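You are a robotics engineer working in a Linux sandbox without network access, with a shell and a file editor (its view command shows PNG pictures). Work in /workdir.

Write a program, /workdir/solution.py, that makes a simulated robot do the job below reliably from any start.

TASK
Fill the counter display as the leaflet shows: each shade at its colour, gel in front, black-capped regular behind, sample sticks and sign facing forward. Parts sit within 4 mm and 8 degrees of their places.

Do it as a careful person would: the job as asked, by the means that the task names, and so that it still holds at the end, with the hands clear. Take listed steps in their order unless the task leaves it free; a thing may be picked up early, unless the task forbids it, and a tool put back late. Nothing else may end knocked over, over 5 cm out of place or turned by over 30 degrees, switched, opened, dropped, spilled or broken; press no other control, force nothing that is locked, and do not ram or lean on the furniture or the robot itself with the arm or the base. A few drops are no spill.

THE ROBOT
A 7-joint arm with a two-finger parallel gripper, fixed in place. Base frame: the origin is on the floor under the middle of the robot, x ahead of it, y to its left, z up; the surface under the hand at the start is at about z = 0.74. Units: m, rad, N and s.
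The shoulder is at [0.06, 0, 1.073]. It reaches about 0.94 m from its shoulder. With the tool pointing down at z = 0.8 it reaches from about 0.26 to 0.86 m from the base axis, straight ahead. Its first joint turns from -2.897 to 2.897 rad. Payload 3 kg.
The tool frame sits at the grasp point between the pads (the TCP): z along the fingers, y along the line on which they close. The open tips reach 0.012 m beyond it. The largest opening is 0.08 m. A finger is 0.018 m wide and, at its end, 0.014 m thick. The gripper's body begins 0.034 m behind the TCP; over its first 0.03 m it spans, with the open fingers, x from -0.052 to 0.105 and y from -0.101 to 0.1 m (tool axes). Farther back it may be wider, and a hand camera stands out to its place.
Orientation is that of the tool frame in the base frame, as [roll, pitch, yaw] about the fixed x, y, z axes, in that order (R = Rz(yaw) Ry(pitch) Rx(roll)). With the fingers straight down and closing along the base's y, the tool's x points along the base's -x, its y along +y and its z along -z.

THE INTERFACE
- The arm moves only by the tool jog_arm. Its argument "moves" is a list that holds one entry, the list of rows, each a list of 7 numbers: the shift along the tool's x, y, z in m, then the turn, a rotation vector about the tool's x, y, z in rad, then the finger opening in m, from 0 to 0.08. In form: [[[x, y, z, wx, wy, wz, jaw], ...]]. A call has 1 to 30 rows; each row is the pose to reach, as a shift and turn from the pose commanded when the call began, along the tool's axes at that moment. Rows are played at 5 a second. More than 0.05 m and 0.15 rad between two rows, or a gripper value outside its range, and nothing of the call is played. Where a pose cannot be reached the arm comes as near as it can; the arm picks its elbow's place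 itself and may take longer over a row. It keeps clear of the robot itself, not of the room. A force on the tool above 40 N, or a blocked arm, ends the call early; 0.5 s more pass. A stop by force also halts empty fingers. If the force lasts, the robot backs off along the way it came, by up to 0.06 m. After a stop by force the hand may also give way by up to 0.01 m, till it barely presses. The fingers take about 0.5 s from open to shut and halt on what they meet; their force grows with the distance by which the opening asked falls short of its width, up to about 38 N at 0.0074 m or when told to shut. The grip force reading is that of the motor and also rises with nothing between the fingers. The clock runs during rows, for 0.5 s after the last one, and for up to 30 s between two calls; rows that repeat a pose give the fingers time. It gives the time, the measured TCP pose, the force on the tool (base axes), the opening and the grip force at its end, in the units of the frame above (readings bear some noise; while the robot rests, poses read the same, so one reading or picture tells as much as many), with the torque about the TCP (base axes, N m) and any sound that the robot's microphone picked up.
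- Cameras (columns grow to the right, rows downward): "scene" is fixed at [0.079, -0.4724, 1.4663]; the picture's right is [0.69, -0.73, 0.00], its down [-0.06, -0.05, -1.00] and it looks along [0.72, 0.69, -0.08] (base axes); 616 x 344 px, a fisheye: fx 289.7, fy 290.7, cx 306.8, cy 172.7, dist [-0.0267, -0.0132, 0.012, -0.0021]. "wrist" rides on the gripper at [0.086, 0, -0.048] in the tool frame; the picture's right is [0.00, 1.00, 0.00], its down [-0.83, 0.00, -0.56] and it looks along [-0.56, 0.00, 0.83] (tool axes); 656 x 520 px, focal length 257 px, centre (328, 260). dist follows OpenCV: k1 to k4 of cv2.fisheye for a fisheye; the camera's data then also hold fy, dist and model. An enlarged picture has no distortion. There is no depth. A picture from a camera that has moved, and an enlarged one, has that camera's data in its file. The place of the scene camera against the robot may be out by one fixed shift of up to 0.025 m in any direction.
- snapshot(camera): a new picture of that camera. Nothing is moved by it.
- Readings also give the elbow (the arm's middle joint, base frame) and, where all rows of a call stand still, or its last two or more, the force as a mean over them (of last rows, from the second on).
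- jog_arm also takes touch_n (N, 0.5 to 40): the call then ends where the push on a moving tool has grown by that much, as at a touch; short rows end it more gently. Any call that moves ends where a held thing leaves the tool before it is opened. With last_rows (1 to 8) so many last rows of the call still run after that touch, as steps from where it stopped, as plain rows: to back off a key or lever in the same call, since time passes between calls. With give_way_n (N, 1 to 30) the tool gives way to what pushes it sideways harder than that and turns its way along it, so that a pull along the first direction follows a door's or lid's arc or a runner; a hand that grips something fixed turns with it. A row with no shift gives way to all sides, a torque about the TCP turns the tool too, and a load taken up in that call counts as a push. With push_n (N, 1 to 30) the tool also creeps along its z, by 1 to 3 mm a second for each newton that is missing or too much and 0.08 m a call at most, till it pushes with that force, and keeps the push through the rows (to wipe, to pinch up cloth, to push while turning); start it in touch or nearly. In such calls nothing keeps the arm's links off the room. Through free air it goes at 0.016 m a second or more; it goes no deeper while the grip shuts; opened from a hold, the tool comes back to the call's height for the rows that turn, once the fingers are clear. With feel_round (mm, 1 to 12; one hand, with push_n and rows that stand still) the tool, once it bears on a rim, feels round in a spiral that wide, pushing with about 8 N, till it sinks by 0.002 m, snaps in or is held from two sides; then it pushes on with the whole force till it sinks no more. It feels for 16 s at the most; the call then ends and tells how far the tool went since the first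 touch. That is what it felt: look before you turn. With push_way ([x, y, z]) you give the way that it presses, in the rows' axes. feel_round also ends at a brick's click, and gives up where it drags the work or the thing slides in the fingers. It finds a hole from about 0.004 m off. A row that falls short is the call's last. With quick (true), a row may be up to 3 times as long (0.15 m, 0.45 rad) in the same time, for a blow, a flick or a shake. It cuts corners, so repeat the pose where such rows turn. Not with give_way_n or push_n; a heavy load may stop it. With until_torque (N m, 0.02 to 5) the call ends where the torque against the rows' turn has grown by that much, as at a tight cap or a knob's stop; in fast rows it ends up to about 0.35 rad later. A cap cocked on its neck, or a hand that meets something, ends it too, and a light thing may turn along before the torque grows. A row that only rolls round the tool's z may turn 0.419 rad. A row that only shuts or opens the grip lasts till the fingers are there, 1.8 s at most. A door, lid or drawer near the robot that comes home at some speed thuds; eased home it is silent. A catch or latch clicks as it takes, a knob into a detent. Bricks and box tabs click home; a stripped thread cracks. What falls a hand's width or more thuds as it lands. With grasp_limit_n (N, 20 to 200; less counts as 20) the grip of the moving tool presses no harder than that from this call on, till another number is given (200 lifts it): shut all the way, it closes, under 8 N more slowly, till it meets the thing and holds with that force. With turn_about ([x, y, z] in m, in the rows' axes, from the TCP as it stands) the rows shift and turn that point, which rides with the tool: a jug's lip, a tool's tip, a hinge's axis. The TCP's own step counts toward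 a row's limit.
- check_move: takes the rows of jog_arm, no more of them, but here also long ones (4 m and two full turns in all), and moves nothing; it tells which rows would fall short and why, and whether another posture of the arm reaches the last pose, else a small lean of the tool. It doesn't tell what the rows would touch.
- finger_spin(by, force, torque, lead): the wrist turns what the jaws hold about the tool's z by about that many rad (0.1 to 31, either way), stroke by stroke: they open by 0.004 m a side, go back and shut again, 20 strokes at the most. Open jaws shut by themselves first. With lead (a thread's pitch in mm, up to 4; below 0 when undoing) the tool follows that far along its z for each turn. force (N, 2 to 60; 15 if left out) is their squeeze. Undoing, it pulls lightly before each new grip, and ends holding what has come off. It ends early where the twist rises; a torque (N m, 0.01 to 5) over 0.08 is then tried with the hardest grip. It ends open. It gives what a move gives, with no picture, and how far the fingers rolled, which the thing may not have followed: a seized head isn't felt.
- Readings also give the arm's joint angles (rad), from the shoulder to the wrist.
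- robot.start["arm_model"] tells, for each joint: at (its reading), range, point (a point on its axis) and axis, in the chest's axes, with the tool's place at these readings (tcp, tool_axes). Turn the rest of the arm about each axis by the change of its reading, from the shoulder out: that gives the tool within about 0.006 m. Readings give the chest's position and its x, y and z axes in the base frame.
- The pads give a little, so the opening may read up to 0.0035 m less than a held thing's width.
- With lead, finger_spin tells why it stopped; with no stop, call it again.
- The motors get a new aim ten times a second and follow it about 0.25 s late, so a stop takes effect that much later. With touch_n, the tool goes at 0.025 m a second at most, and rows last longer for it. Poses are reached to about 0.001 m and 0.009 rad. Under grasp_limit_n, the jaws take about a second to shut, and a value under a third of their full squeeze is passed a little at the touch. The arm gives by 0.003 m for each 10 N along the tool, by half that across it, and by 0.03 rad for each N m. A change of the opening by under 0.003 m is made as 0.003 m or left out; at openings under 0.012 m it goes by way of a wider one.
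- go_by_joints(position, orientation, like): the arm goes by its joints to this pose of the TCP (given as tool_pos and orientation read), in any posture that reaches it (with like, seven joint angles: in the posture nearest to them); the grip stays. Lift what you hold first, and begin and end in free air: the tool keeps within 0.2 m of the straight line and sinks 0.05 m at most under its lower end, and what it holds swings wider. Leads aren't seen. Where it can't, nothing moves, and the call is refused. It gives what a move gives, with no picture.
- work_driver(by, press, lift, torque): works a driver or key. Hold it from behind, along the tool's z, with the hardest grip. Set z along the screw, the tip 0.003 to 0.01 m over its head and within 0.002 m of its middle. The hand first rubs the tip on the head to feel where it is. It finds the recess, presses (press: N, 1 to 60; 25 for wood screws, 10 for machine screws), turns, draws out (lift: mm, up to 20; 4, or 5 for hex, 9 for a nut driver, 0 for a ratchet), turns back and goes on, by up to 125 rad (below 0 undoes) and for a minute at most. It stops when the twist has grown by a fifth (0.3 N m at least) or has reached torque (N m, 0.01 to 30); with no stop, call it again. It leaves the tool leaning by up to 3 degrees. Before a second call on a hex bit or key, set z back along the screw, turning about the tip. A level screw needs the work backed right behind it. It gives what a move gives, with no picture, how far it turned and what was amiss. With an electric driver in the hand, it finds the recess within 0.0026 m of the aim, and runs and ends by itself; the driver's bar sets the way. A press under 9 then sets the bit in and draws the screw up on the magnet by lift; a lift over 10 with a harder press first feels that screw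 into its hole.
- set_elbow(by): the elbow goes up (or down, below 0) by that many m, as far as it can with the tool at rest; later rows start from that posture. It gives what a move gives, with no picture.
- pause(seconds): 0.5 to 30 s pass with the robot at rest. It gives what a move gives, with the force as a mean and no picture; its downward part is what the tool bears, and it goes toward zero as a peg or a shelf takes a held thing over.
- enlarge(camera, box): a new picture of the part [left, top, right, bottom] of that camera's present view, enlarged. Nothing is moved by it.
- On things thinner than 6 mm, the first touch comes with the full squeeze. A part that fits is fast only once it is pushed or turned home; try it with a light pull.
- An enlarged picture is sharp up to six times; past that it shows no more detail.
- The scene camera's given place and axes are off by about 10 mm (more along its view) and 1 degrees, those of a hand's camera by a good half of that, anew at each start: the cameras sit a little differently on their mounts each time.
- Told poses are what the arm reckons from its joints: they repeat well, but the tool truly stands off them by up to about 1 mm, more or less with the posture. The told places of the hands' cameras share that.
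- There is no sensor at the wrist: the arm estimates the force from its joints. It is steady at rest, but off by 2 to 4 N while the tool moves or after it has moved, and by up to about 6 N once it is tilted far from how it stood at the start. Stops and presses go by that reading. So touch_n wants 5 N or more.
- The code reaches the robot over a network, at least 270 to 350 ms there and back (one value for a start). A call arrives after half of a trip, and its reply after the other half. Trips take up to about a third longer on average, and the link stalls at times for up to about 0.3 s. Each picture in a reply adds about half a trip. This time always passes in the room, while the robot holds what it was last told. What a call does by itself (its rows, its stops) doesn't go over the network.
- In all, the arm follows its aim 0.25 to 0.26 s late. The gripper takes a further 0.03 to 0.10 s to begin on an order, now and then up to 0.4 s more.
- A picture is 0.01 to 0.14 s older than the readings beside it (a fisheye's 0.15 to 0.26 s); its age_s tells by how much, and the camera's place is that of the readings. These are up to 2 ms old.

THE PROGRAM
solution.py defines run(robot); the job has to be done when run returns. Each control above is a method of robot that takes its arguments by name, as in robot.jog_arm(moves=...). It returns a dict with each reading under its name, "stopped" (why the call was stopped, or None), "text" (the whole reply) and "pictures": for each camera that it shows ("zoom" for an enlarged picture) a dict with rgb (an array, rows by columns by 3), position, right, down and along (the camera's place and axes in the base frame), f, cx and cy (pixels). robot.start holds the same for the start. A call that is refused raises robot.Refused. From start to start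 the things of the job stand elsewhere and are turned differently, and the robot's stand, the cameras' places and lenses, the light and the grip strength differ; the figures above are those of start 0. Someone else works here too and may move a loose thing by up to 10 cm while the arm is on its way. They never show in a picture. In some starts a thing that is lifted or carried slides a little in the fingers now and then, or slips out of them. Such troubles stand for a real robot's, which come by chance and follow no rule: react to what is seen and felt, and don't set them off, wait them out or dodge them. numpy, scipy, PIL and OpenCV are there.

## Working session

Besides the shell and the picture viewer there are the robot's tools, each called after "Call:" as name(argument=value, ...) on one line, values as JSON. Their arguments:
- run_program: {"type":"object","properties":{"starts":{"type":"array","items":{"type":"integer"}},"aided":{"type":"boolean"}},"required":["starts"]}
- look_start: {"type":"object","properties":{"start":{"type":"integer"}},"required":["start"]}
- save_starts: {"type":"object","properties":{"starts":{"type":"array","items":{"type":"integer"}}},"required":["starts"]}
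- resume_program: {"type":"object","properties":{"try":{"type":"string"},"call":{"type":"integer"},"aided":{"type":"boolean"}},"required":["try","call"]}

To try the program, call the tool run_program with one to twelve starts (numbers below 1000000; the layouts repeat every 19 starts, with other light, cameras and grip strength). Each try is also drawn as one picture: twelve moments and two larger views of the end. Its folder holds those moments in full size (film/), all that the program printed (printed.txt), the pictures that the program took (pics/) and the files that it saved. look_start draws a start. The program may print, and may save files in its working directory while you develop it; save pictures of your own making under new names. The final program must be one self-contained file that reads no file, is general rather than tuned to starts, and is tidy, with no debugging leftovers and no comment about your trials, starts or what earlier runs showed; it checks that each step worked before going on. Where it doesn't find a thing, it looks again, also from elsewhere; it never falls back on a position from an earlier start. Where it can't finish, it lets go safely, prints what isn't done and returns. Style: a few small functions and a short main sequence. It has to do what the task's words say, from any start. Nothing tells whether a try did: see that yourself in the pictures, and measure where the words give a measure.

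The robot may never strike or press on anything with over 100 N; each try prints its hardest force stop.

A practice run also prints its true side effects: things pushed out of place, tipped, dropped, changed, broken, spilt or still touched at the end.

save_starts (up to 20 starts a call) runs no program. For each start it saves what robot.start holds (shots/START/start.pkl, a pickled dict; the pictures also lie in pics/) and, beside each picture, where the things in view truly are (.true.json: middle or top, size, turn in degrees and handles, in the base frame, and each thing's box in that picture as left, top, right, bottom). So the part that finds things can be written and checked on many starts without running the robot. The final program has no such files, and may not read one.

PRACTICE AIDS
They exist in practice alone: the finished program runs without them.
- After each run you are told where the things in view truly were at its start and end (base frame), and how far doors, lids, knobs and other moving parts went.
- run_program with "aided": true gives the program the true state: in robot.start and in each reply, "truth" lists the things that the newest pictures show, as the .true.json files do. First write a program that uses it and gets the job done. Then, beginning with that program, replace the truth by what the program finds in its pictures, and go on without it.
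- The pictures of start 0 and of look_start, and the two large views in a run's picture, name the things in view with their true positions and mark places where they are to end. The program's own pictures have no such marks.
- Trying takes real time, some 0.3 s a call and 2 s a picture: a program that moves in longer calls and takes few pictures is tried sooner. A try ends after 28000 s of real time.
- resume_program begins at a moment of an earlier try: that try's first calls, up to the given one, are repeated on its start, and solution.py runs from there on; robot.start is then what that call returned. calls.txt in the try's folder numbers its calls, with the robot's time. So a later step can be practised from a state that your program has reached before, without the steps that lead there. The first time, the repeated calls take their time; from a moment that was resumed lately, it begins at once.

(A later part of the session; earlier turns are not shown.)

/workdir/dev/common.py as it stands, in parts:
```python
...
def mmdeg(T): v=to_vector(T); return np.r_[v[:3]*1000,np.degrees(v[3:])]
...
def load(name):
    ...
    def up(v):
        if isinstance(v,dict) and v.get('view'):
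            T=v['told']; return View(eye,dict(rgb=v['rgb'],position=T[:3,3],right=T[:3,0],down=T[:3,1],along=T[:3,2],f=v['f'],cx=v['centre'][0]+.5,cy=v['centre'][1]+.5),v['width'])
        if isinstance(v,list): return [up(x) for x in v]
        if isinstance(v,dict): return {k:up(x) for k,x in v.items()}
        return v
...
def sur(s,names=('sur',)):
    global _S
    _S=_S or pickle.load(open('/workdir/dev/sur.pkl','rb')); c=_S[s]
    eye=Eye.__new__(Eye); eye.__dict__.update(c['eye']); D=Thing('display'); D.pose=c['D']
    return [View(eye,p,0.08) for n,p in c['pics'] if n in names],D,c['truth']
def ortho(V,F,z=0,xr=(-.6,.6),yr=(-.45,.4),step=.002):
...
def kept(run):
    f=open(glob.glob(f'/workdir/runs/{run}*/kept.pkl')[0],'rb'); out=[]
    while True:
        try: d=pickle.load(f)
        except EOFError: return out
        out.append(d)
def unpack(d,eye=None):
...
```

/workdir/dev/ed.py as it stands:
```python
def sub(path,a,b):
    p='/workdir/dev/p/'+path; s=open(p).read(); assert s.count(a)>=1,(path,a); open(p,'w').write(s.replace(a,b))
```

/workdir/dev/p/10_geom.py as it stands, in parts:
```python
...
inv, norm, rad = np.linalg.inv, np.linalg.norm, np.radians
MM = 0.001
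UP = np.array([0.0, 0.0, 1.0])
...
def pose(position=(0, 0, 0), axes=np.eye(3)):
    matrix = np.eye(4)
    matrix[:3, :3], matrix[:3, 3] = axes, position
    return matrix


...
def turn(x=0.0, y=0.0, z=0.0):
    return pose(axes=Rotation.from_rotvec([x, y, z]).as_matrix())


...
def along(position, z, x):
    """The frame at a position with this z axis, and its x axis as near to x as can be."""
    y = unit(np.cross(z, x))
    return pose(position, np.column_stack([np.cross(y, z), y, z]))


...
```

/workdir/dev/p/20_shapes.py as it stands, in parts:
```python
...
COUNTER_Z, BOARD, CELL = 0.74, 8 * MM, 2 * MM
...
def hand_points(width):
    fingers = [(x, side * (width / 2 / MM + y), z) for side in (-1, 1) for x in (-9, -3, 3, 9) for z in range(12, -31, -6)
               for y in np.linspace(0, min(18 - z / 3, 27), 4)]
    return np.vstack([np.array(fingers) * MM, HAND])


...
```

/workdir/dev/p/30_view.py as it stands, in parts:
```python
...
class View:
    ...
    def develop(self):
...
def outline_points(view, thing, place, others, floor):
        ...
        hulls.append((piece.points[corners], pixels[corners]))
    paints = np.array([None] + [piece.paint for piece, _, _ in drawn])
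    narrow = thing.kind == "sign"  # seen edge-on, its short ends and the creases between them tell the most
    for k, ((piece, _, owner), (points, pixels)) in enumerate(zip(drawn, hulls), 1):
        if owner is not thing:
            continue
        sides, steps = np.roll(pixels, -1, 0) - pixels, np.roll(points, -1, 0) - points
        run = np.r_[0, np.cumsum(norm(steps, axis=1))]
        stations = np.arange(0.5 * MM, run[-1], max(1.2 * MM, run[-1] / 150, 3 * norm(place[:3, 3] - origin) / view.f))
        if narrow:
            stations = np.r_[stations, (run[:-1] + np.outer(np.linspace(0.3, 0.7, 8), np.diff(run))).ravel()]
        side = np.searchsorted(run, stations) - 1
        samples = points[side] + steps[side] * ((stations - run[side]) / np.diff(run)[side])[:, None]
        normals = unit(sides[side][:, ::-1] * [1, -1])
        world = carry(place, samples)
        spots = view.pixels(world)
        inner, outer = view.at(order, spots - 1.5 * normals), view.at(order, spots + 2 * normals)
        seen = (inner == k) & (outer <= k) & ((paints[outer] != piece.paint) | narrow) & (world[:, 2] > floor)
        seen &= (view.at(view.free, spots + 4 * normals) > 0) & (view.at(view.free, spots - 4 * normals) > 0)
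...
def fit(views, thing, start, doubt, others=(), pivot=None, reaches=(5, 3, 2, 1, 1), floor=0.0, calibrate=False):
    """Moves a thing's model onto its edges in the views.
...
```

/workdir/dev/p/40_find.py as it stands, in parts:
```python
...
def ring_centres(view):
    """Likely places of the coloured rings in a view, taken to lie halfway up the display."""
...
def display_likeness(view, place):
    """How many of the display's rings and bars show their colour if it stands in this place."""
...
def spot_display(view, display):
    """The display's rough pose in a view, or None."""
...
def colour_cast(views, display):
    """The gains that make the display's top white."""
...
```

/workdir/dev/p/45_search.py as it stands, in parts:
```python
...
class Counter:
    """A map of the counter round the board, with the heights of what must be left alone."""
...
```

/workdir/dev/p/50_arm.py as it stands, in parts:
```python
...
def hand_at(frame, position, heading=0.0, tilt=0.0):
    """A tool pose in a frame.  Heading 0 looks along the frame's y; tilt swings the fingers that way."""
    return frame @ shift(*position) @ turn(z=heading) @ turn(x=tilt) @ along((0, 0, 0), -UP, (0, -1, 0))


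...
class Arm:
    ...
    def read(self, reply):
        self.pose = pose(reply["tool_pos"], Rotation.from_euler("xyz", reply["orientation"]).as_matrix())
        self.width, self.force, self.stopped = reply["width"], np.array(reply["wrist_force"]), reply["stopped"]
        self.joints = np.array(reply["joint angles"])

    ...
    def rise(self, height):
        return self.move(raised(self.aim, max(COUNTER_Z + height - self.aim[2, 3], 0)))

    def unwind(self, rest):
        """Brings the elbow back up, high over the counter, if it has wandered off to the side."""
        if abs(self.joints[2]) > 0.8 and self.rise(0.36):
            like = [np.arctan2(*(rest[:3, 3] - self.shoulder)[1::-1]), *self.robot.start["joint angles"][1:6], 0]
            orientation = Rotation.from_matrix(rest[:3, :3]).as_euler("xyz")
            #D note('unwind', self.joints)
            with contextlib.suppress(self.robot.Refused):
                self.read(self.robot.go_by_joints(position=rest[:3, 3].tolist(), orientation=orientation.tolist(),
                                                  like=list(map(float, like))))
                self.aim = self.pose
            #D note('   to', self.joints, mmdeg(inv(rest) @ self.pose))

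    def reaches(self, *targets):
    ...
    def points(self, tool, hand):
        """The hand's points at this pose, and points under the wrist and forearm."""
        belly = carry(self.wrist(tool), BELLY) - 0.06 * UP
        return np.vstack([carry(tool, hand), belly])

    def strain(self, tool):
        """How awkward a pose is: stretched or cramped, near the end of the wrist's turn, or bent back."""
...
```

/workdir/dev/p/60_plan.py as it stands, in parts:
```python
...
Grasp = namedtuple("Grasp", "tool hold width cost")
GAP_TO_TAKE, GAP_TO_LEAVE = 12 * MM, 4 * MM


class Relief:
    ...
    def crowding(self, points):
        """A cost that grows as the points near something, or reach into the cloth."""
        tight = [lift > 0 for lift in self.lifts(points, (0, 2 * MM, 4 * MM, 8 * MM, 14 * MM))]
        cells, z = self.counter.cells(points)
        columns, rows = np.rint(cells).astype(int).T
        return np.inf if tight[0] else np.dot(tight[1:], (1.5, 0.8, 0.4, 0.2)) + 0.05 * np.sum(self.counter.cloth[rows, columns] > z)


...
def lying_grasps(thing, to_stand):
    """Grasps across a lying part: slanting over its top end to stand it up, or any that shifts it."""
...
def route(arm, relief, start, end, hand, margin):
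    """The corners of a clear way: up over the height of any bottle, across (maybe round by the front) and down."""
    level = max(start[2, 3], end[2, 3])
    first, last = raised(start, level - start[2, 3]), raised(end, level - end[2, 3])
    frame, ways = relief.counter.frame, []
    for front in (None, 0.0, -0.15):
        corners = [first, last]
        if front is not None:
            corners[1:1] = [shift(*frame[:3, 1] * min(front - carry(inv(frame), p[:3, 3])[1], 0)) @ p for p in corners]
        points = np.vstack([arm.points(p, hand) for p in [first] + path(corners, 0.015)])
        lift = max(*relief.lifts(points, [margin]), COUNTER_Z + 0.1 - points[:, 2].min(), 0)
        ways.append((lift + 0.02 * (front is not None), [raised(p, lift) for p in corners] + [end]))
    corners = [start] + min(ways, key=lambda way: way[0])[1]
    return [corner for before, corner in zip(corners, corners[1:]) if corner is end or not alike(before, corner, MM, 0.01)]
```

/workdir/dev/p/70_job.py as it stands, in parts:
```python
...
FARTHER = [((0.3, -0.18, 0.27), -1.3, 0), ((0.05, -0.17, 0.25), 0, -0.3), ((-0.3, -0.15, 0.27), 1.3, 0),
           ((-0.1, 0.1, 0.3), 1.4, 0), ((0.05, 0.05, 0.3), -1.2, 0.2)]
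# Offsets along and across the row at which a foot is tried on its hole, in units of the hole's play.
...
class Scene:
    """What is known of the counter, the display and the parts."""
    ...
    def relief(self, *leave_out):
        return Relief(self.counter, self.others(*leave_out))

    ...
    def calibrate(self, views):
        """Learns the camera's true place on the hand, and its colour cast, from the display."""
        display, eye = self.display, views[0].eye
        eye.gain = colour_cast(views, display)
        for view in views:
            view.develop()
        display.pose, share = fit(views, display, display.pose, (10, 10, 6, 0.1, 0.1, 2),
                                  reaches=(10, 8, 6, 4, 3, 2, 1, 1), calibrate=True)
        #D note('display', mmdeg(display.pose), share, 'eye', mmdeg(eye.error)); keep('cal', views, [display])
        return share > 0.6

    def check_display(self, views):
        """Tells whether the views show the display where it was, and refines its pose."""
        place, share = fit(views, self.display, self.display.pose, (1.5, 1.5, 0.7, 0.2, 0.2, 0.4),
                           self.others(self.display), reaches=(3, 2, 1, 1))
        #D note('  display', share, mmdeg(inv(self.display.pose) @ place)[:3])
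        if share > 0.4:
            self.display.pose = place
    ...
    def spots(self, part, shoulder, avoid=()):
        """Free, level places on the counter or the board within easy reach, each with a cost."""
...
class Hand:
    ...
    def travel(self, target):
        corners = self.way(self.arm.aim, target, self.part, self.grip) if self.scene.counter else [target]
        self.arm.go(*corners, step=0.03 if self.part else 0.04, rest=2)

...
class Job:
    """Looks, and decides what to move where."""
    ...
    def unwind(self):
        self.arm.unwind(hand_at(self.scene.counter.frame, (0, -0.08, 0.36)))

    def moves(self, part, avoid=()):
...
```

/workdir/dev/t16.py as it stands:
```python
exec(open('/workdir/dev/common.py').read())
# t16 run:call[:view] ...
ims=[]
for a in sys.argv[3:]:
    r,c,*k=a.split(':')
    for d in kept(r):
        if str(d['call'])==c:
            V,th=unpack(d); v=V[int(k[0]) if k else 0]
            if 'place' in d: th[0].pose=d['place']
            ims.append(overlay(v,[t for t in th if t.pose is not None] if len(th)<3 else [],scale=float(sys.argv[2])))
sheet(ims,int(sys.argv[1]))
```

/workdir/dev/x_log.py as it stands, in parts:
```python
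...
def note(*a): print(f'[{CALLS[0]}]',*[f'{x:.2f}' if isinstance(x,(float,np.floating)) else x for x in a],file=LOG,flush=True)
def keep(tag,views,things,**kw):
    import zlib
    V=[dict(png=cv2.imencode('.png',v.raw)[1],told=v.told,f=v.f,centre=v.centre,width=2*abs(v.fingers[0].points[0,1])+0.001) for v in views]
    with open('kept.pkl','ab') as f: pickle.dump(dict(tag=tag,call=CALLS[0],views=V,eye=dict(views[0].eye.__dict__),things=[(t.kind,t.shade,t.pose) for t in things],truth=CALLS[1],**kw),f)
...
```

View /workdir/dev/m.png

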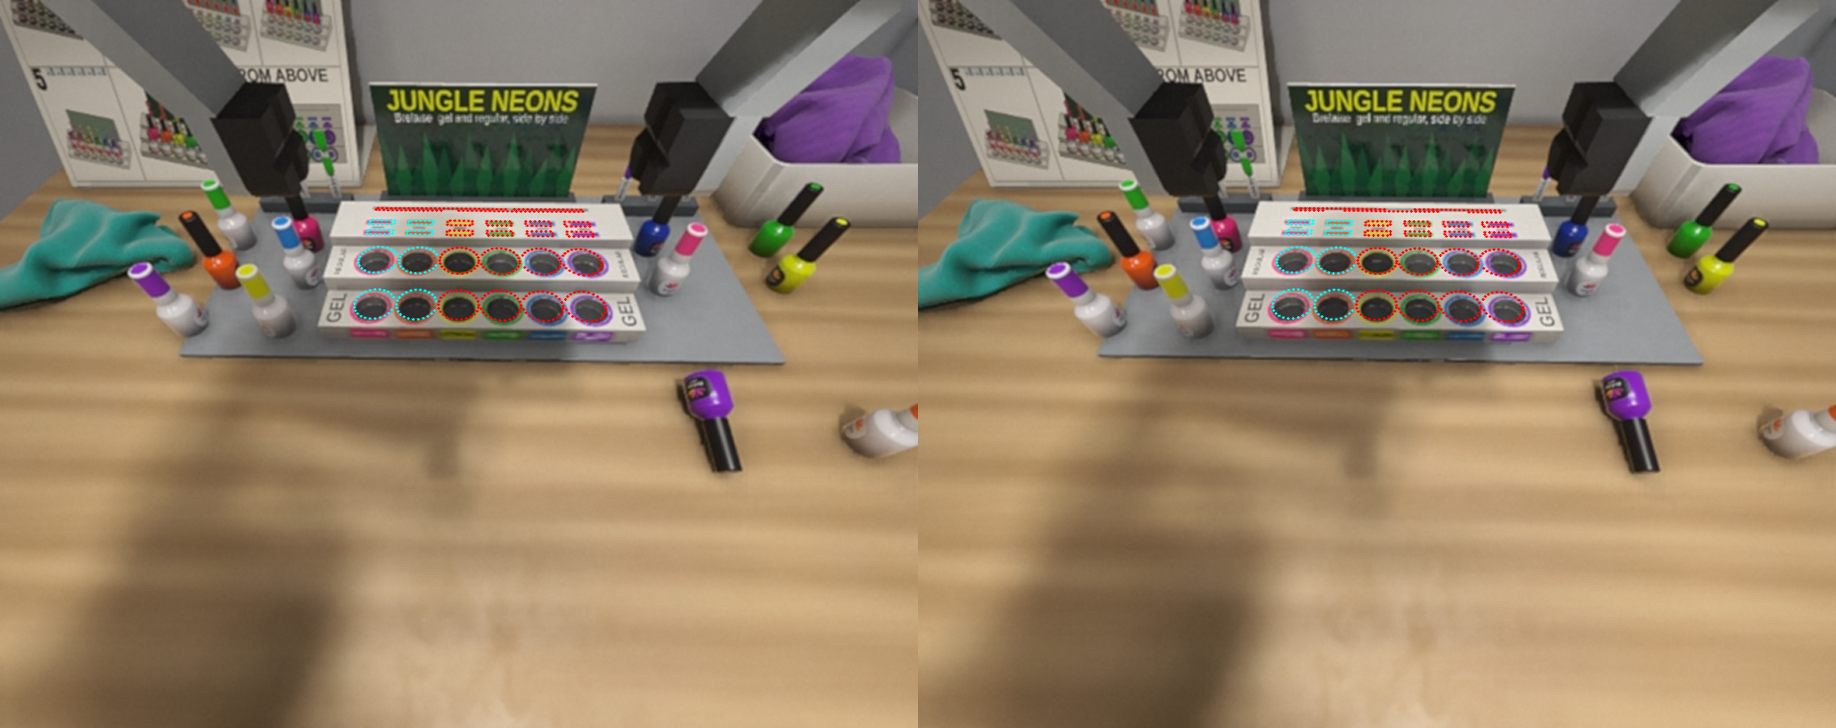

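```bash
cd /workdir/dev; cp -r p p_bak012; cat > /tmp/e1.py <<'E'
exec(open('/workdir/dev/ed.py').read())
sub('70_job.py','''        display, eye = self.display, views[0].eye
        eye.gain = colour_cast(views, display)
        for view in views:
            view.develop()
        display.pose, share = fit(views, display, display.pose, (10, 10, 6, 0.1, 0.1, 2),
                                  reaches=(10, 8, 6, 4, 3, 2, 1, 1), calibrate=True)
        #D note('display', mmdeg(display.pose), share, 'eye', mmdeg(eye.error)); keep('cal', views, [display])
        return share > 0.6
''','''        display, eye = self.display, views[0].eye
        for view in views:
            eye.error, eye.gain = np.eye(4), colour_cast(views, display)
            for other in views:
                other.develop()
            guess = spot_display(view, display)
            if guess is not None:
                display.pose, share = fit(views, display, along(guess[:3, 3], UP, guess[:3, 0]), (10, 10, 10, 0.1, 0.1, 2),
                                          reaches=(10, 8, 6, 4, 3, 2, 1, 1), calibrate=True)
                #D note('display', mmdeg(display.pose), share, 'eye', mmdeg(eye.error)); keep('cal', views, [display])
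                if share > 0.6:
                    return True
        eye.error = np.eye(4)
        return False
''')
sub('60_plan.py','''    level = max(start[2, 3], end[2, 3])
''','''    level = min(max(start[2, 3], end[2, 3]), COUNTER_Z + HEADROOM)
''')
sub('60_plan.py','''GAP_TO_TAKE, GAP_TO_LEAVE = 12 * MM, 4 * MM
''','''GAP_TO_TAKE, GAP_TO_LEAVE = 12 * MM, 4 * MM
HEADROOM = 0.28  # the height of the TCP up to which the wrist passes under the shelf on the wall
''')
sub('50_arm.py','''        """Brings the elbow back up, high over the counter, if it has wandered off to the side."""
        if abs(self.joints[2]) > 0.8 and self.rise(0.36):
            like = [np.arctan2(*(rest[:3, 3] - self.shoulder)[1::-1]), *self.robot.start["joint angles"][1:6], 0]
            orientation = Rotation.from_matrix(rest[:3, :3]).as_euler("xyz")
            #D note('unwind', self.joints)
            with contextlib.suppress(self.robot.Refused):
                self.read(self.robot.go_by_joints(position=rest[:3, 3].tolist(), orientation=orientation.tolist(),
                                                  like=list(map(float, like))))
                self.aim = self.pose
            #D note('   to', self.joints, mmdeg(inv(rest) @ self.pose))
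''','''        """Goes by the joints to a pose in free air, into the posture with the elbow up."""
        like = [np.arctan2(*(rest[:3, 3] - self.shoulder)[1::-1]), *self.robot.start["joint angles"][1:6], 0]
        orientation = Rotation.from_matrix(rest[:3, :3]).as_euler("xyz")
        #D note('unwind', self.joints)
        with contextlib.suppress(self.robot.Refused):
            self.read(self.robot.go_by_joints(position=rest[:3, 3].tolist(), orientation=orientation.tolist(),
                                              like=list(map(float, like))))
            self.aim = self.pose
        #D note('   to', self.joints, mmdeg(inv(rest) @ self.pose))
''')
sub('70_job.py','''        self.arm.unwind(hand_at(self.scene.counter.frame, (0, -0.08, 0.36)))
''','''        """Brings the elbow back up, in front of the display, if it has wandered off to the side."""
        if abs(self.arm.joints[2]) > 0.8:
            rest = hand_at(self.scene.counter.frame, (0, -0.1, 0.32))
            with contextlib.suppress(Trouble):
                self.hand.travel(rest)
            self.arm.unwind(rest)
''')
sub('70_job.py','((-0.1, 0.1, 0.3), 1.4, 0), ((0.05, 0.05, 0.3), -1.2, 0.2)]','((-0.1, 0.1, 0.28), 1.4, 0), ((0.05, 0.05, 0.28), -1.2, 0.2)]')
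sub('30_view.py','''        stations = np.arange(0.5 * MM,''','''        run += np.arange(len(run)) * 1e-9
        stations = np.arange(0.5 * MM,''')
E
python /tmp/e1.py
cat > t22.py <<'E'
exec(open('/workdir/dev/common.py').read())
for r in ['011_start14','011_start9']+[f'012_start{s}' for s in range(20,26)]:
    K=[d for d in kept(r) if d['tag']=='cal']; d=K[0]
    V,th=unpack(d); S=Scene(); S.display.pose=th[0].pose; t=time.time()
    V[0].eye.error=np.eye(4)
    ok=S.calibrate(V); print(r,ok,mmdeg(inv(K[-1]['things'][0][2])@S.display.pose),mmdeg(V[0].eye.error),mmdeg(K[-1]['eye']['error']),round(time.time()-t,1))
for s in [0,2,3,6,7,8,12,13,17,18]:
    V,D,tr=sur(s,('cal','sur')); S=Scene(); S.display.pose=D.pose; e0=V[0].eye.error.copy()
    ok=S.calibrate(V); print(s,ok,mmdeg(inv(D.pose)@S.display.pose),mmdeg(V[0].eye.error),mmdeg(e0))
E
python t22.py
```

```text
011_start14 True [-0.    0.05  0.03  0.07  0.    0.  ] [ 3.05 -0.62  2.14 -0.05  0.3  -0.07] [ 3.06 -0.59  2.15 -0.05  0.3  -0.07] 1.6
011_start9 True [-0.09  0.02 -0.06  0.01  0.13  0.04] [ 6.26 -4.24 -4.17  0.02  0.72  0.63] [ 6.25 -4.14 -4.19  0.03  0.72  0.63] 4.8
012_start20 True [-0.01  0.02  0.    0.02  0.02  0.  ] [-4.73  3.91  6.36  0.26  0.34  0.18] [-4.73  3.93  6.37  0.27  0.34  0.18] 1.6
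012_start21 True [-0.04  0.01 -0.01  0.01  0.06  0.02] [-3.52 -5.12  6.31  0.26  0.14  0.3 ] [-3.52 -5.1   6.31  0.26  0.14  0.3 ] 1.6
012_start22 True [ 0.    0.01  0.    0.02 -0.01 -0.  ] [ 5.1  -1.22 -0.87  0.17 -0.31  0.27] [ 5.1  -1.21 -0.87  0.18 -0.31  0.27] 1.6
012_start23 True [ 0.04 -0.01 -0.01  0.   -0.02 -0.01] [ 3.31 -5.19  9.91  0.5  -0.18  0.12] [ 2.95 -5.18  9.94  0.52 -0.14  0.15] 1.5
012_start24 True [-0.    0.02  0.03  0.03  0.01  0.  ] [-1.59  3.41  8.9  -0.66  0.25  0.27] [-1.59  3.4   8.92 -0.66  0.25  0.27] 5.0
012_start25 True [ 0.01  0.02  0.02  0.03 -0.02 -0.01] [-0.33 -1.48 -3.23  0.15 -0.3  -0.09] [-0.32 -1.48 -3.21  0.15 -0.31 -0.09] 1.7
0 True [-0.05  0.02  0.04  0.03  0.02 -0.07] [ 2.06 -0.2  -2.95 -0.69  0.12 -0.24] [ 1.97 -0.31 -2.95 -0.71  0.15 -0.3 ]
2 True [-0.22 -0.04  0.19 -0.08  0.15 -0.45] [-2.77  7.24 -8.26  0.53 -0.23 -0.33] [-3.56  6.5  -7.97  0.4   0.01 -0.73]
3 True [-0.08 -0.02  0.02 -0.05  0.08 -0.04] [ 1.72  5.35 -5.59  0.52  0.47 -0.17] [ 2.03  5.2  -5.6   0.48  0.41 -0.27]
6 True [ 0.09  0.01  0.06  0.02 -0.07  0.08] [ 5.34 -1.17 -8.27 -0.33 -0.08  0.11] [ 5.26 -1.36 -8.25 -0.37 -0.07  0.23]
7 True [ 0.16 -0.06  0.2  -0.11 -0.12  0.2 ] [ 0.19 -7.77  3.53  0.56 -0.45 -0.39] [ 0.26 -8.35  3.72  0.46 -0.49 -0.17]
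8 True [ 0.14 -0.02  0.11 -0.02 -0.09  0.19] [-4.4   2.63  1.13 -0.33 -0.26  0.29] [-4.19  2.33  1.15 -0.38 -0.34  0.48]
12 True [-0.05  0.01 -0.07  0.04  0.   -0.09] [-0.05 -1.55  0.36  0.38 -0.46  0.31] [-0.28 -1.31  0.37  0.43 -0.4   0.25]
13 True [-0.1   0.01  0.08  0.02  0.09 -0.07] [-2.43  2.57  2.41  0.22  0.86 -0.17] [-2.33  2.36  2.37  0.17  0.86 -0.28]
17 True [ 0.11  0.02  0.1   0.03 -0.09  0.07] [-0.91  2.19 -2.24 -0.04 -0.08 -0.12] [-1.19  1.9  -2.27 -0.1  -0.04  0.02]
18 True [ 0.11 -0.04  0.18 -0.07 -0.06  0.22] [-0.59  3.91  6.04  0.23  0.37 -0.01] [-0.24  3.35  6.18  0.13  0.26  0.18]
```

```bash
cd /workdir/dev; cat > t23.py <<'E'
exec(open('/workdir/dev/common.py').read())
for r in ['011_start9','012_start24']:
    d=[d for d in kept(r) if d['tag']=='cal'][0]
    V,th=unpack(d); D=th[0]; true=D.pose; V[0].eye.error=np.eye(4)
    for v in V[:4]:
        g=spot_display(v,D); print(r,None if g is None else (mmdeg(inv(true)@g),display_likeness(v,g)), len(ring_centres(v)))
E
python t23.py
cat > t24.py <<'E'
exec(open('/workdir/dev/common.py').read())
for r in ['011_start14','011_start9']+[f'012_start{s}' for s in range(20,26)]:
    K=[d for d in kept(r) if d['tag']=='held' and d['things'][0][0]=='sign'][:3]
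    for d in K:
        V,th=unpack(d); v=V[0]; grip=inv(v.tool)@th[0].pose; out=[]
        for pitch in (0,-2,2,-4,4,8,-8):
            p,s=fit([v],th[0],v.tool@turn(y=rad(pitch))@grip,(3,0.5,3,0.4,4,0.4),pivot=v.tool,reaches=(10,6,4,3,2,1,1))
            out.append('%5.1f:%.2f'%(mmdeg(inv(v.tool)@p@inv(grip))[4],s))
        print(r[4:],d['call'],*out)
E
python t24.py
```

```text
011_start9 (array([-4.4 , 11.46, -1.6 ,  0.29,  0.14,  0.2 ]), np.float32(23.520634)) 18
011_start9 (array([ 7.61, -9.36, -0.92, -0.3 ,  0.05,  0.18]), np.float32(23.637768)) 18
011_start9 (array([10.51,  5.7 ,  2.04,  0.01, -0.51, -0.19]), np.float32(23.99416)) 18
011_start9 (array([11.71,  6.28,  0.16,  0.02, -0.11,  0.3 ]), np.float32(23.428518)) 18
012_start24 (array([10.83, -1.79,  4.39,  0.1 , -0.39,  0.11]), np.float32(22.842474)) 18
012_start24 (array([-10.79,  -1.88,   4.44,  -0.07,   0.35,   0.05]), np.float32(22.984442)) 18
012_start24 (array([  0.02, -11.7 ,  -0.64,  -0.28,  -0.21,   0.01]), np.float32(23.350578)) 18
012_start24 (array([  0.34, -11.76,   1.91,  -0.02,  -0.06,   0.13]), np.float32(22.79746)) 18
start14 28   0.3:0.79   0.2:0.79   0.4:0.79   0.1:0.79   2.0:0.73   3.3:0.73  -2.3:0.67
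start9 26   0.2:0.84  -0.0:0.84   0.2:0.83  -0.1:0.84   0.3:0.83   2.1:0.80  -6.8:0.42
start20 26   0.3:0.83   0.1:0.83   0.4:0.83   0.1:0.83   0.4:0.83   2.1:0.78 -11.1:0.31
start21 26   0.1:0.65   0.1:0.65   0.1:0.65   0.0:0.65   0.2:0.65   5.8:0.61  -0.9:0.56
start21 31  -0.1:0.70  -0.1:0.69  -0.0:0.70  -0.1:0.70   1.6:0.63   2.8:0.49  -1.1:0.69
start21 36  -0.1:0.70  -0.1:0.70  -0.1:0.70  -0.2:0.70   1.4:0.62   4.4:0.46  -1.1:0.69
start22 26   0.3:0.63   0.1:0.60   0.4:0.64   0.2:0.59   0.5:0.63   2.0:0.56  -1.7:0.57
start23 98   0.2:0.69   0.1:0.68   0.3:0.69  -0.0:0.68   2.9:0.63   4.2:0.62  -0.3:0.69
start23 103   0.1:0.75  -0.0:0.76   0.2:0.75  -0.1:0.75   3.1:0.74   4.4:0.77  -0.4:0.75
start23 108   0.6:0.71   0.2:0.69   1.0:0.70  -0.3:0.68   1.5:0.70   3.3:0.70  -8.0:0.62
start24 42  -0.0:0.93  -0.0:0.93   0.0:0.93  -0.1:0.90   0.9:0.80   6.4:0.72  -0.1:0.89
start24 47   0.0:0.83   0.0:0.83   0.0:0.83  -3.0:0.87   0.1:0.83   4.0:0.83  -3.7:0.86
start25 26   0.1:0.90   0.0:0.87   0.2:0.92  -0.1:0.86   2.7:0.83   5.5:0.86  -4.6:0.84
```

```bash
cd /workdir; python - <<'E'
import glob,re,numpy as np
for f in sorted(glob.glob('runs/01[012]*/log.txt')):
    name=None;n=0
    for l in open(f):
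        m=re.match(r'\[(\d+)\] (\w+ ?\w*) [\d.]+ take',l)
        if m: name=m.group(2)
        m=re.match(r'\[(\d+)\]\s+held ([\d.]+) \[(.*)\]',l)
        if m and not('23' in f and name=='sign'):
            v=np.array(m.group(3).split(),float); n+=1
            if np.abs(v[:3]).max()>2.2 or np.abs(v[3:]).max()>2.5 or float(m.group(2))<0.6: print(f[5:16],m.group(1),name,m.group(2),v)
    print(f[5:16],n)
E
```

```text
Traceback (most recent call last):
  File "<stdin>", line 9, in <module>
ValueError: could not convert string to float: '0.19]'
```

```bash
cd /workdir; cat > dev/t25.py <<'E'
import glob,re,sys,numpy as np
for f in sorted(f for a in sys.argv[1:] for f in glob.glob(f'/workdir/runs/{a}*/log.txt')):
    name=None;n=0
    for l in open(f):
        m=re.match(r'\[(\d+)\] (\w+ ?\w*) [\d.]+ take',l)
        if m: name=m.group(2)
        m=re.match(r'\[(\d+)\]\s+held ([\d.]+) \[([^\]]*)\]',l)
        if m and not('012_start23' in f and name=='sign'):
            v=np.array(m.group(3).split(),float); n+=1
            if np.abs(v[:3]).max()>2.5 or np.abs(v[3:]).max()>3 or float(m.group(2))<0.6: print(f.split('/')[3],m.group(1),name,m.group(2),v)
    print(f.split('/')[3],n)
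E
python dev/t25.py 011 012
```

```text
011_start14 48 pink stick 0.94 [ 2.52 -0.25 -0.38  0.09 -1.28 -0.04]
011_start14 100 green stick 0.97 [ 3.29 -0.25 -0.02  0.08 -2.32 -0.01]
011_start14 127 blue stick 0.94 [ 3.32 -0.26 -0.65  0.07 -2.5  -0.01]
011_start14 180 orange regular 0.79 [ 3.02 -0.26  0.24 -0.07  0.11 -0.  ]
011_start14 210 green regular 0.40 [-0. -0.  0. -0.  0.  0.]
011_start14 301 blue regular 0.55 [ 0.67 -0.34  1.01  0.09  0.97 -0.02]
011_start14 24
011_start9 198 yellow regular 0.58 [-1.86  0.11  0.28 -0.27 16.99  0.08]
011_start9 209 yellow regular 0.79 [ 0.75 -0.47 -0.18  0.12 -4.37 -0.04]
011_start9 385 green gel 0.40 [ 0. -0.  0.  0.  0. -0.]
011_start9 27
012_start20 62 orange stick 0.96 [ 2.87  0.7  -0.91 -0.23 -2.08  0.07]
012_start20 94 green stick 0.95 [ 2.7   0.69 -0.92 -0.21 -2.59  0.04]
012_start20 110 blue stick 0.88 [ 2.76  0.66 -0.83 -0.25 -1.84  0.06]
012_start20 129 purple stick 0.95 [ 2.83  0.64 -1.02 -0.24 -1.76  0.09]
012_start20 19
012_start21 288 green gel 0.49 [ 0.03 -0.08 -0.29 -0.    5.5  -0.03]
012_start21 23
012_start22 26 sign 0.59 [ 0.24 -0.45 -0.07  0.02 -0.42 -0.23]
012_start22 153 orange regular 0.59 [-1.03 -0.63 -0.33  0.    1.95  0.12]
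012_start22 165 orange regular 0.53 [ 2.31 -0.43 -2.57  0.    6.92  0.  ]
012_start22 180 orange regular 0.55 [ 0.24 -0.56 -0.26 -0.    0.01  0.19]
012_start22 192 orange regular 0.59 [ 3.570e+00 -9.000e-02 -2.780e+00 -1.000e-02  1.559e+01 -3.000e-02]
012_start22 210 orange regular 0.63 [ 3.450e+00 -1.800e-01 -2.610e+00 -1.000e-02  1.544e+01 -3.000e-02]
012_start22 284 blue regular 0.59 [-0.43 -0.37 -1.27  0.2  -0.53 -0.05]
012_start22 28
012_start23 543 green regular 0.85 [ 1.65 -0.08 -2.67 -0.04 -0.33  0.03]
012_start23 23
012_start24 20
012_start25 93 green stick 0.95 [ 1.39 -0.51 -3.12  0.11 -1.91 -0.02]
012_start25 29
```

```bash
cd /workdir; awk -F'[][]' '$2>=143 && $2<=222' runs/012_start22/log.txt | cut -c1-150; cd dev; python t16.py 4 0.75 012_start22:153 012_start22:165 012_start22:180 012_start22:192 012_start22:210 011_start14:210 011_start9:198 011_start9:385
```

```text
[145]   seat pink regular True 0.95 [-0.65 -0.1   0.21] [ 0.19 -0.12 -0.  ]
[145] orange regular 0.33 take (-336 19 19 h96 t3>-80) leave (-298 -184 16 h126 t3>-52)
[148]   look 0.82 [-0.54 -0.39  0.89  2.58 -0.61 -0.19]
[151]   grip 31.50 [-0.4 -1.   1.5] [ 0.89  1.02  0.43  1.4  -0.61  0.89 -0.9 ]
[153]   held 0.59 [-1.03 -0.63 -0.33  0.    1.95  0.12]
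[155]   set down 0.51
[157] orange regular 0.13 take (-298 -184 17 h126 t3>-51) leave (-298 -184 16 h126 t3>-52)
[160]   look 0.82 [ 1.28 -1.87 -1.5  -3.21  0.03  1.49]
[163]   grip 31.50 [ 0.8 -1.4 -0.5] [ 0.66  0.64  0.55  2.24 -0.77  0.48 -1.15]
[165]   held 0.53 [ 2.31 -0.43 -2.57  0.    6.92  0.  ]
[167]   set down 2.52
[169] orange regular 0.13 take (-298 -184 19 h126 t3>-51) leave (-298 -184 16 h126 t3>-51)
[172]   look 0.79 [ 0.31  0.8   6.98  4.58 -0.22  0.46]
[172] orange regular 0.13 take (-303 -188 18 h126 t8>-53) leave (-298 -184 18 h126 t8>-53)
[175]   look 0.86 [ 0.19 -0.39 -0.2   0.04 -0.59  0.59]
[178]   grip 31.50 [ 1.3 -0.8  2.7] [ 0.71  0.63  0.54  2.23 -0.97  0.55 -0.91]
[180]   held 0.55 [ 0.24 -0.56 -0.26 -0.    0.01  0.19]
[182]   set down 0.66
[184] orange regular 0.13 take (-299 -185 18 h126 t8>-53) leave (-298 -184 17 h126 t8>-53)
[187]   look 0.87 [0.78 0.04 0.12 0.41 0.15 0.5 ]
[190]   grip 31.50 [0.2 0.4 1.8] [ 0.71  0.62  0.54  2.24 -0.98  0.54 -0.93]
[192]   held 0.59 [ 3.57 -0.09 -2.78 -0.01 15.59 -0.03]
[194]   set down 2.28
[197] unwind [-0.55  0.4   1.93  2.13 -0.26  1.18 -1.48]
[198]    to [ 0.43  0.    0.27  1.99  0.    1.15 -0.09] [-0.12 -0.35  0.29  0.05  0.02 -0.14]
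[198] orange regular 0.13 take (-299 -184 20 h126 t8>-53) leave (-298 -184 17 h126 t8>-53)
[202]   look 0.92 [ 0.45 -0.17  8.99  0.14 -0.13  0.48]
[202] orange regular 0.13 take (-306 -190 18 h126 t8>-53) leave (-298 -184 18 h126 t8>-53)
[205]   look 0.91 [ 0.11 -0.39  0.08 -0.04  0.02  0.02]
[208]   grip 31.50 [0.3 0.  1.6] [ 0.98  0.55  0.29  2.27 -0.75  0.41 -1.05]
[210]   held 0.63 [ 3.45 -0.18 -2.61 -0.01 15.44 -0.03]
[212]   set down 2.23
[214] orange regular 0.13 take (-298 -184 20 h126 t8>-53) leave (-298 -184 18 h126 t8>-53)
[217]   look 0.88 [ 0.65 -2.95  7.3  -3.16 -0.69  1.1 ]
[217] orange regular 0.13 take (-303 -188 17 h125 t5>-53) leave (-298 -184 17 h126 t5>-52)
[220]   look 0.83 [-0.33 -1.83  0.36 -4.58  0.63 -0.33]
```

View /workdir/dev/m.png

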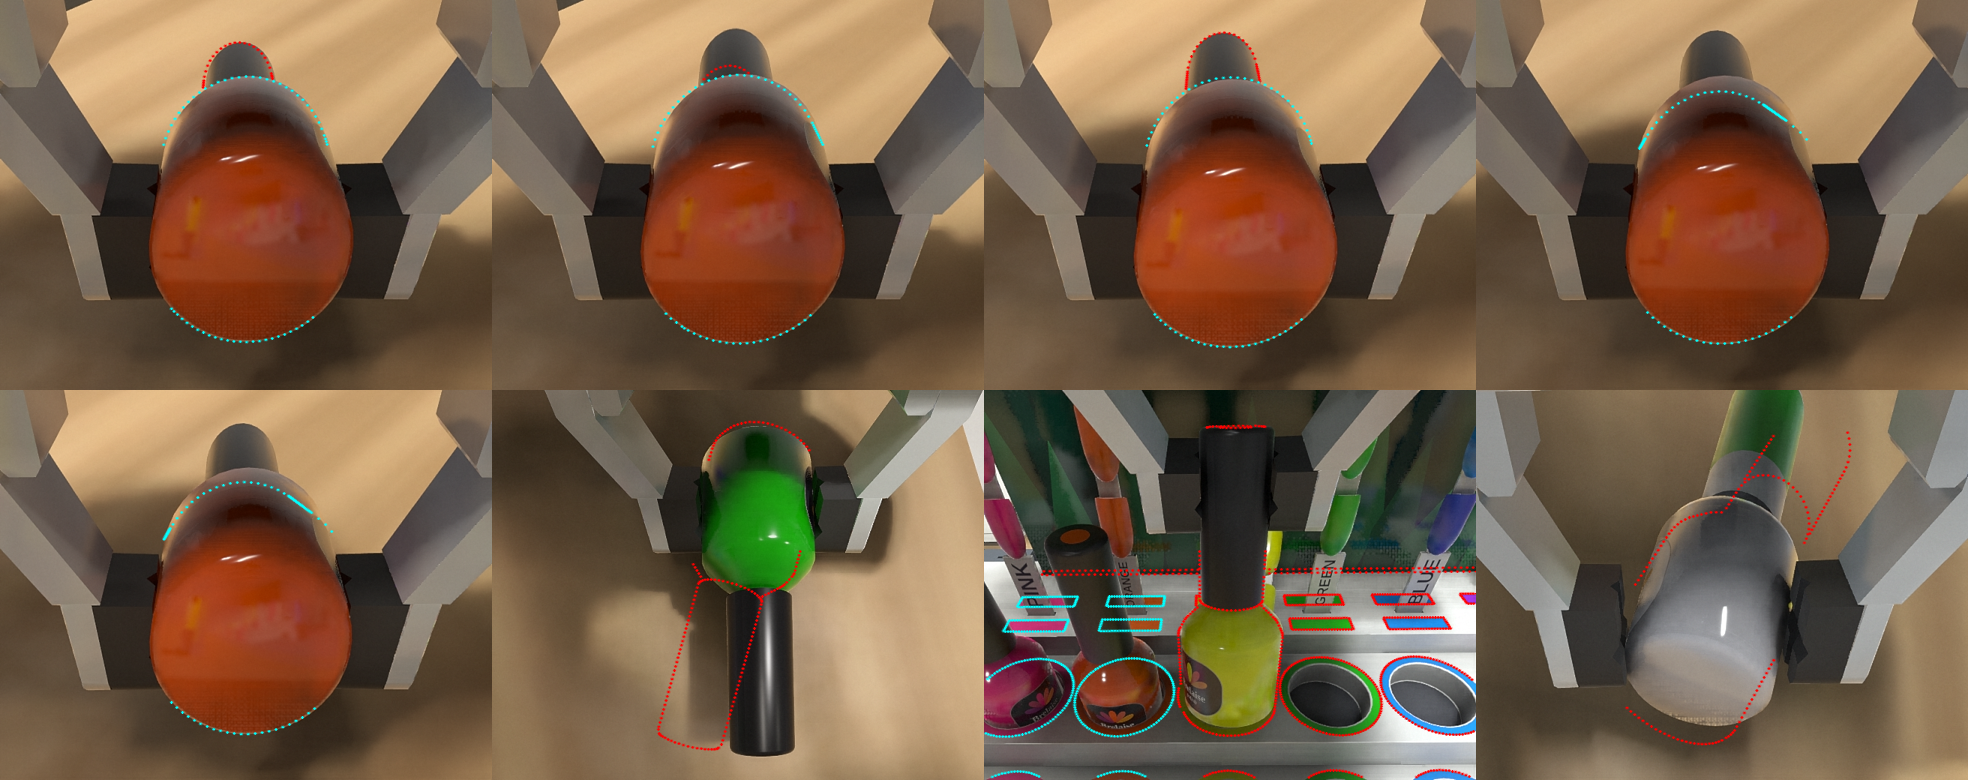

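```bash
cd /workdir/dev; sed -i 's/np.linspace(0.3, 0.7, 8)/np.linspace(0.25, 0.75, NN)/; ' p/30_view.py; sed -i 's/^exec(open(.\/workdir\/dev\/common.py.).read())$/exec(open("\/workdir\/dev\/common.py").read()); NN=int(sys.argv[1])/' t24.py; python t24.py 60; awk -F'[][]' '$2>=190 && $2<=214' ../runs/011_start9/log.txt | cut -c1-150;  awk -F'[][]' '$2>=200 && $2<=212' ../runs/011_start14/log.txt | cut -c1-150
```

```text
start14 28   0.3:0.76   0.2:0.76   0.4:0.76   0.1:0.76   4.0:0.78   5.7:0.74  -0.1:0.76
start9 26   0.2:0.85  -0.0:0.85   0.2:0.85  -0.1:0.85   0.3:0.84   2.1:0.82  -7.2:0.48
start20 26   0.4:0.89   0.2:0.89   0.4:0.89   0.2:0.89   0.4:0.89   2.1:0.62 -11.4:0.39
start21 26   0.2:0.70   0.1:0.70   0.2:0.70   0.1:0.70   0.2:0.70   5.4:0.51  -9.4:0.25
start21 31  -0.3:0.79  -0.3:0.80  -0.2:0.78  -0.3:0.80  -0.2:0.78   4.2:0.39  -2.5:0.81
start21 36  -0.2:0.79  -0.3:0.79  -0.2:0.79  -0.3:0.79  -0.2:0.78   2.6:0.40  -2.4:0.80
start22 26   0.3:0.65   0.1:0.56   0.4:0.65   0.2:0.56   0.4:0.65   2.7:0.48  -1.8:0.44
start23 98   0.2:0.72   0.2:0.72   0.3:0.72   0.0:0.72   3.7:0.62   4.7:0.72  -9.6:0.40
start23 103   0.2:0.77   0.1:0.77   0.3:0.79  -0.0:0.78   3.9:0.79   4.7:0.79  -8.0:0.34
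start23 108   0.6:0.71   0.3:0.70   1.0:0.72  -0.1:0.70   1.3:0.70   2.0:0.70  -8.2:0.65
start24 42  -0.1:0.96  -0.1:0.96  -0.0:0.96  -0.1:0.96   0.2:0.81   1.0:0.64  -0.2:0.86
start24 47   0.0:0.89   0.0:0.89   0.0:0.89   0.0:0.88   0.3:0.70   3.4:0.66  -3.9:0.68
start25 26   0.2:0.89   0.2:0.80   0.4:0.92   0.0:0.80   2.9:0.72   4.1:0.72  -4.5:0.66
[191]   try end [-1.39  1.28 -2.05  0.12  0.64  0.01] [ 4.3  1.4 15.2]
[192]   bottom [-0.87  1.04 -1.95  0.04  0.36 -0.05] [-0.6  1.4  1.8]
[195]   try end [-0.34  0.09 -0.35  0.07 -0.18  0.06] [-1.5  1.   6.3]
[198]   held 0.58 [-1.86  0.11  0.28 -0.27 16.99  0.08]
[198]   display 0.98 [-0.19 -0.14  0.04]
[200]   try end [-0.33 -0.83 -0.55 -0.27  0.02  0.25] [-2.   3.5  5.1]
[203]   try end [-1.11 -1.92 -0.74 -0.09  0.27 -0.08] [0.3 3.4 5. ]
[206]   try end [-0.37 -0.14 -0.34  0.19  0.31  0.31] [0.6 0.9 3.8]
[209]   held 0.79 [ 0.75 -0.47 -0.18  0.12 -4.37 -0.04]
[209]   display 0.90 [ 0.21  0.12 -0.08]
[211]   try end [-0.49 -0.69 -0.97 -0.25 -0.11 -0.06] [-1.1  1.8  5.5]
[214]   try end [-0.23  0.07 -0.87 -0.06 -0.04 -0.12] [0.  0.7 4.4]
[201]   seat yellow regular True 0.92 [-0.35  0.64  0.51] [-0.09 -0.05 -0.  ]
[201] green regular 4.49 take (337 63 22 h107 t30>-58) leave (103 -253 22 h-105 t30>89)
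[204]   look 0.88 [ 1.19 -0.13  0.37  1.21 -1.63 -0.05]
[207]   grip 31.70 [ 1.1 -0.3  4.2] [ 0.94  1.37 -0.    0.8  -0.38  0.54 -2.15]
[210]   held 0.40 [-0. -0.  0. -0.  0.  0.]
[212]   set down 0.08
```

```bash
cd /workdir/dev; sed -i 's/np.linspace(0.25, 0.75, NN)/np.linspace(0.25, 0.75, 30)/; ' p/30_view.py; cat >> common.py <<'E'
class FakeRobot:
    def __init__(s,start):
        s.start=pickle.load(open(sorted(glob.glob('/workdir/shots/*/start.pkl'))[0],'rb')); s.Refused=RuntimeError
    def check_move(s,moves): return dict(text='')
def job_from(run,call=None,tag='survey'):
    K=kept(run); S=[d for d in K if d['tag']=='survey']; d=S[0] if call is None else [d for d in S if d['call']<=call][-1]
    V,th=unpack(d); job=Job(FakeRobot(0)); sc=job.scene
    sc.display.pose=th[0].pose; sc.counter=Counter(unpack(S[0])[1][0].pose,V)
    for p in sc.parts:
        p.pose=next((t.pose for t in th if t.name==p.name),None)
    return job,V,K
def part_of(job,name): return next(p for p in job.scene.parts if p.name==name)
def brief(T):
    z=T[:3,2]; return '(%.0f %.0f %.0f h%.0f t%.0f>%.0f)'%(*T[:3,3]*1000,np.degrees(np.arctan2(-T[1,1],-T[0,1])),np.degrees(np.arccos(-z[2])),np.degrees(np.arctan2(-z[0],z[1])))
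E
cat > t26.py <<'E'
exec(open('/workdir/dev/common.py').read())
job,V,K=job_from('012_start22'); sc=job.scene; F=sc.counter.frame; print(mmdeg(F),job.arm.shoulder)
p=part_of(job,'orange regular'); p.pose=[d for d in K if d['tag']=='look' and d['call']==160][0]['place']
print(mmdeg(inv(F)@p.pose),(inv(F)@p.pose)[:3,2])
rel=sc.relief(p)
for g in lying_grasps(p,True):
    T=p.pose@g.tool; print(brief(inv(F)@T),job.arm.strain(T),rel.crowding(job.arm.points(T,hand_points(g.width+GAP_TO_TAKE))))
print([(mmdeg(inv(F)@s)[:2],c) for s,c in sc.spots(p,job.arm.shoulder)])
im=ortho(V,F); H=rel.heights[::-1]; 
Image.fromarray(np.vstack([im,cv2.resize(cv2.applyColorMap(np.uint8(np.clip((H+sc.counter.cloth[::-1])*2000,0,255)),cv2.COLORMAP_JET),(600,388))])).save('/workdir/dev/m.png')
E
python t26.py;  awk -F'[][]' '$2>=222 && $2<=700' ../runs/012_start22/log.txt | grep "orange regular" | cut -c1-150
```

```text
[540.45 412.19 739.5   -0.19   0.1  -45.02] [0.06 0.   1.07]
[-284.31 -175.13   16.06   82.26  -43.14  -40.94] [-0.81 -0.59 -0.  ]
(-340 -216 16 h126 t50>-54) 0.0 inf
(-340 -216 19 h126 t50>-54) 0.0 inf
(-340 -216 22 h126 t50>-54) 0.0 inf
(-340 -216 25 h126 t50>-54) 0.0 inf
(-340 -216 16 h126 t45>-54) 0.0 inf
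(-340 -216 19 h126 t45>-54) 0.0 inf
(-340 -216 22 h126 t45>-54) 0.0 inf
(-340 -216 25 h126 t45>-54) 0.0 inf
(-340 -216 16 h126 t40>-54) 0.0 inf
(-340 -216 19 h126 t40>-54) 0.0 inf
(-340 -216 22 h126 t40>-54) 0.0 2.9
(-340 -216 25 h126 t40>-54) 0.0 0.6000000000000001
[(array([-320., -200.]), np.float64(0.14321946681269793)), (array([-320., -240.]), np.float64(0.23518688018861178)), (array([ 400., -240.]), np.float64(0.24227453229081408)), (array([-280., -200.]), np.float64(0.3014879959225134)), (array([-280., -240.]), np.float64(0.451478178011682)), (array([ 360., -240.]), np.float64(0.461503596889746)), (array([ 280., -240.]), np.float64(0.518104354766997)), (array([ 120., -200.]), np.float64(0.5685171387553818))]
[229] orange regular 0.13 take (-298 -184 17 h126 t5>-52) leave (-298 -184 17 h126 t5>-52)
[404]   found orange regular 0.85 [-285.73 -177.39   20.01   88.32  -48.19  -38.54]
[442]   found orange regular 0.87 [-286.18 -177.27   19.54   88.48  -48.08  -38.32]
[442] orange regular 0.90 take (-343 -218 19 h126 t53>-54) leave (284 -248 68 h27 t45>27)
[456] orange regular 2.45 take (281 -240 74 h105 t32>105) leave (-66 -8 110 h-45 t32>-45)
[472]   seat orange regular True 0.89 [ 0.39 -0.8   0.73] [ 0.34 -0.32 -0.  ]
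[481]   seat orange regular True 0.80 [ 0.4  -0.28  0.19] [ 0.08  0.03 -0.  ]
```

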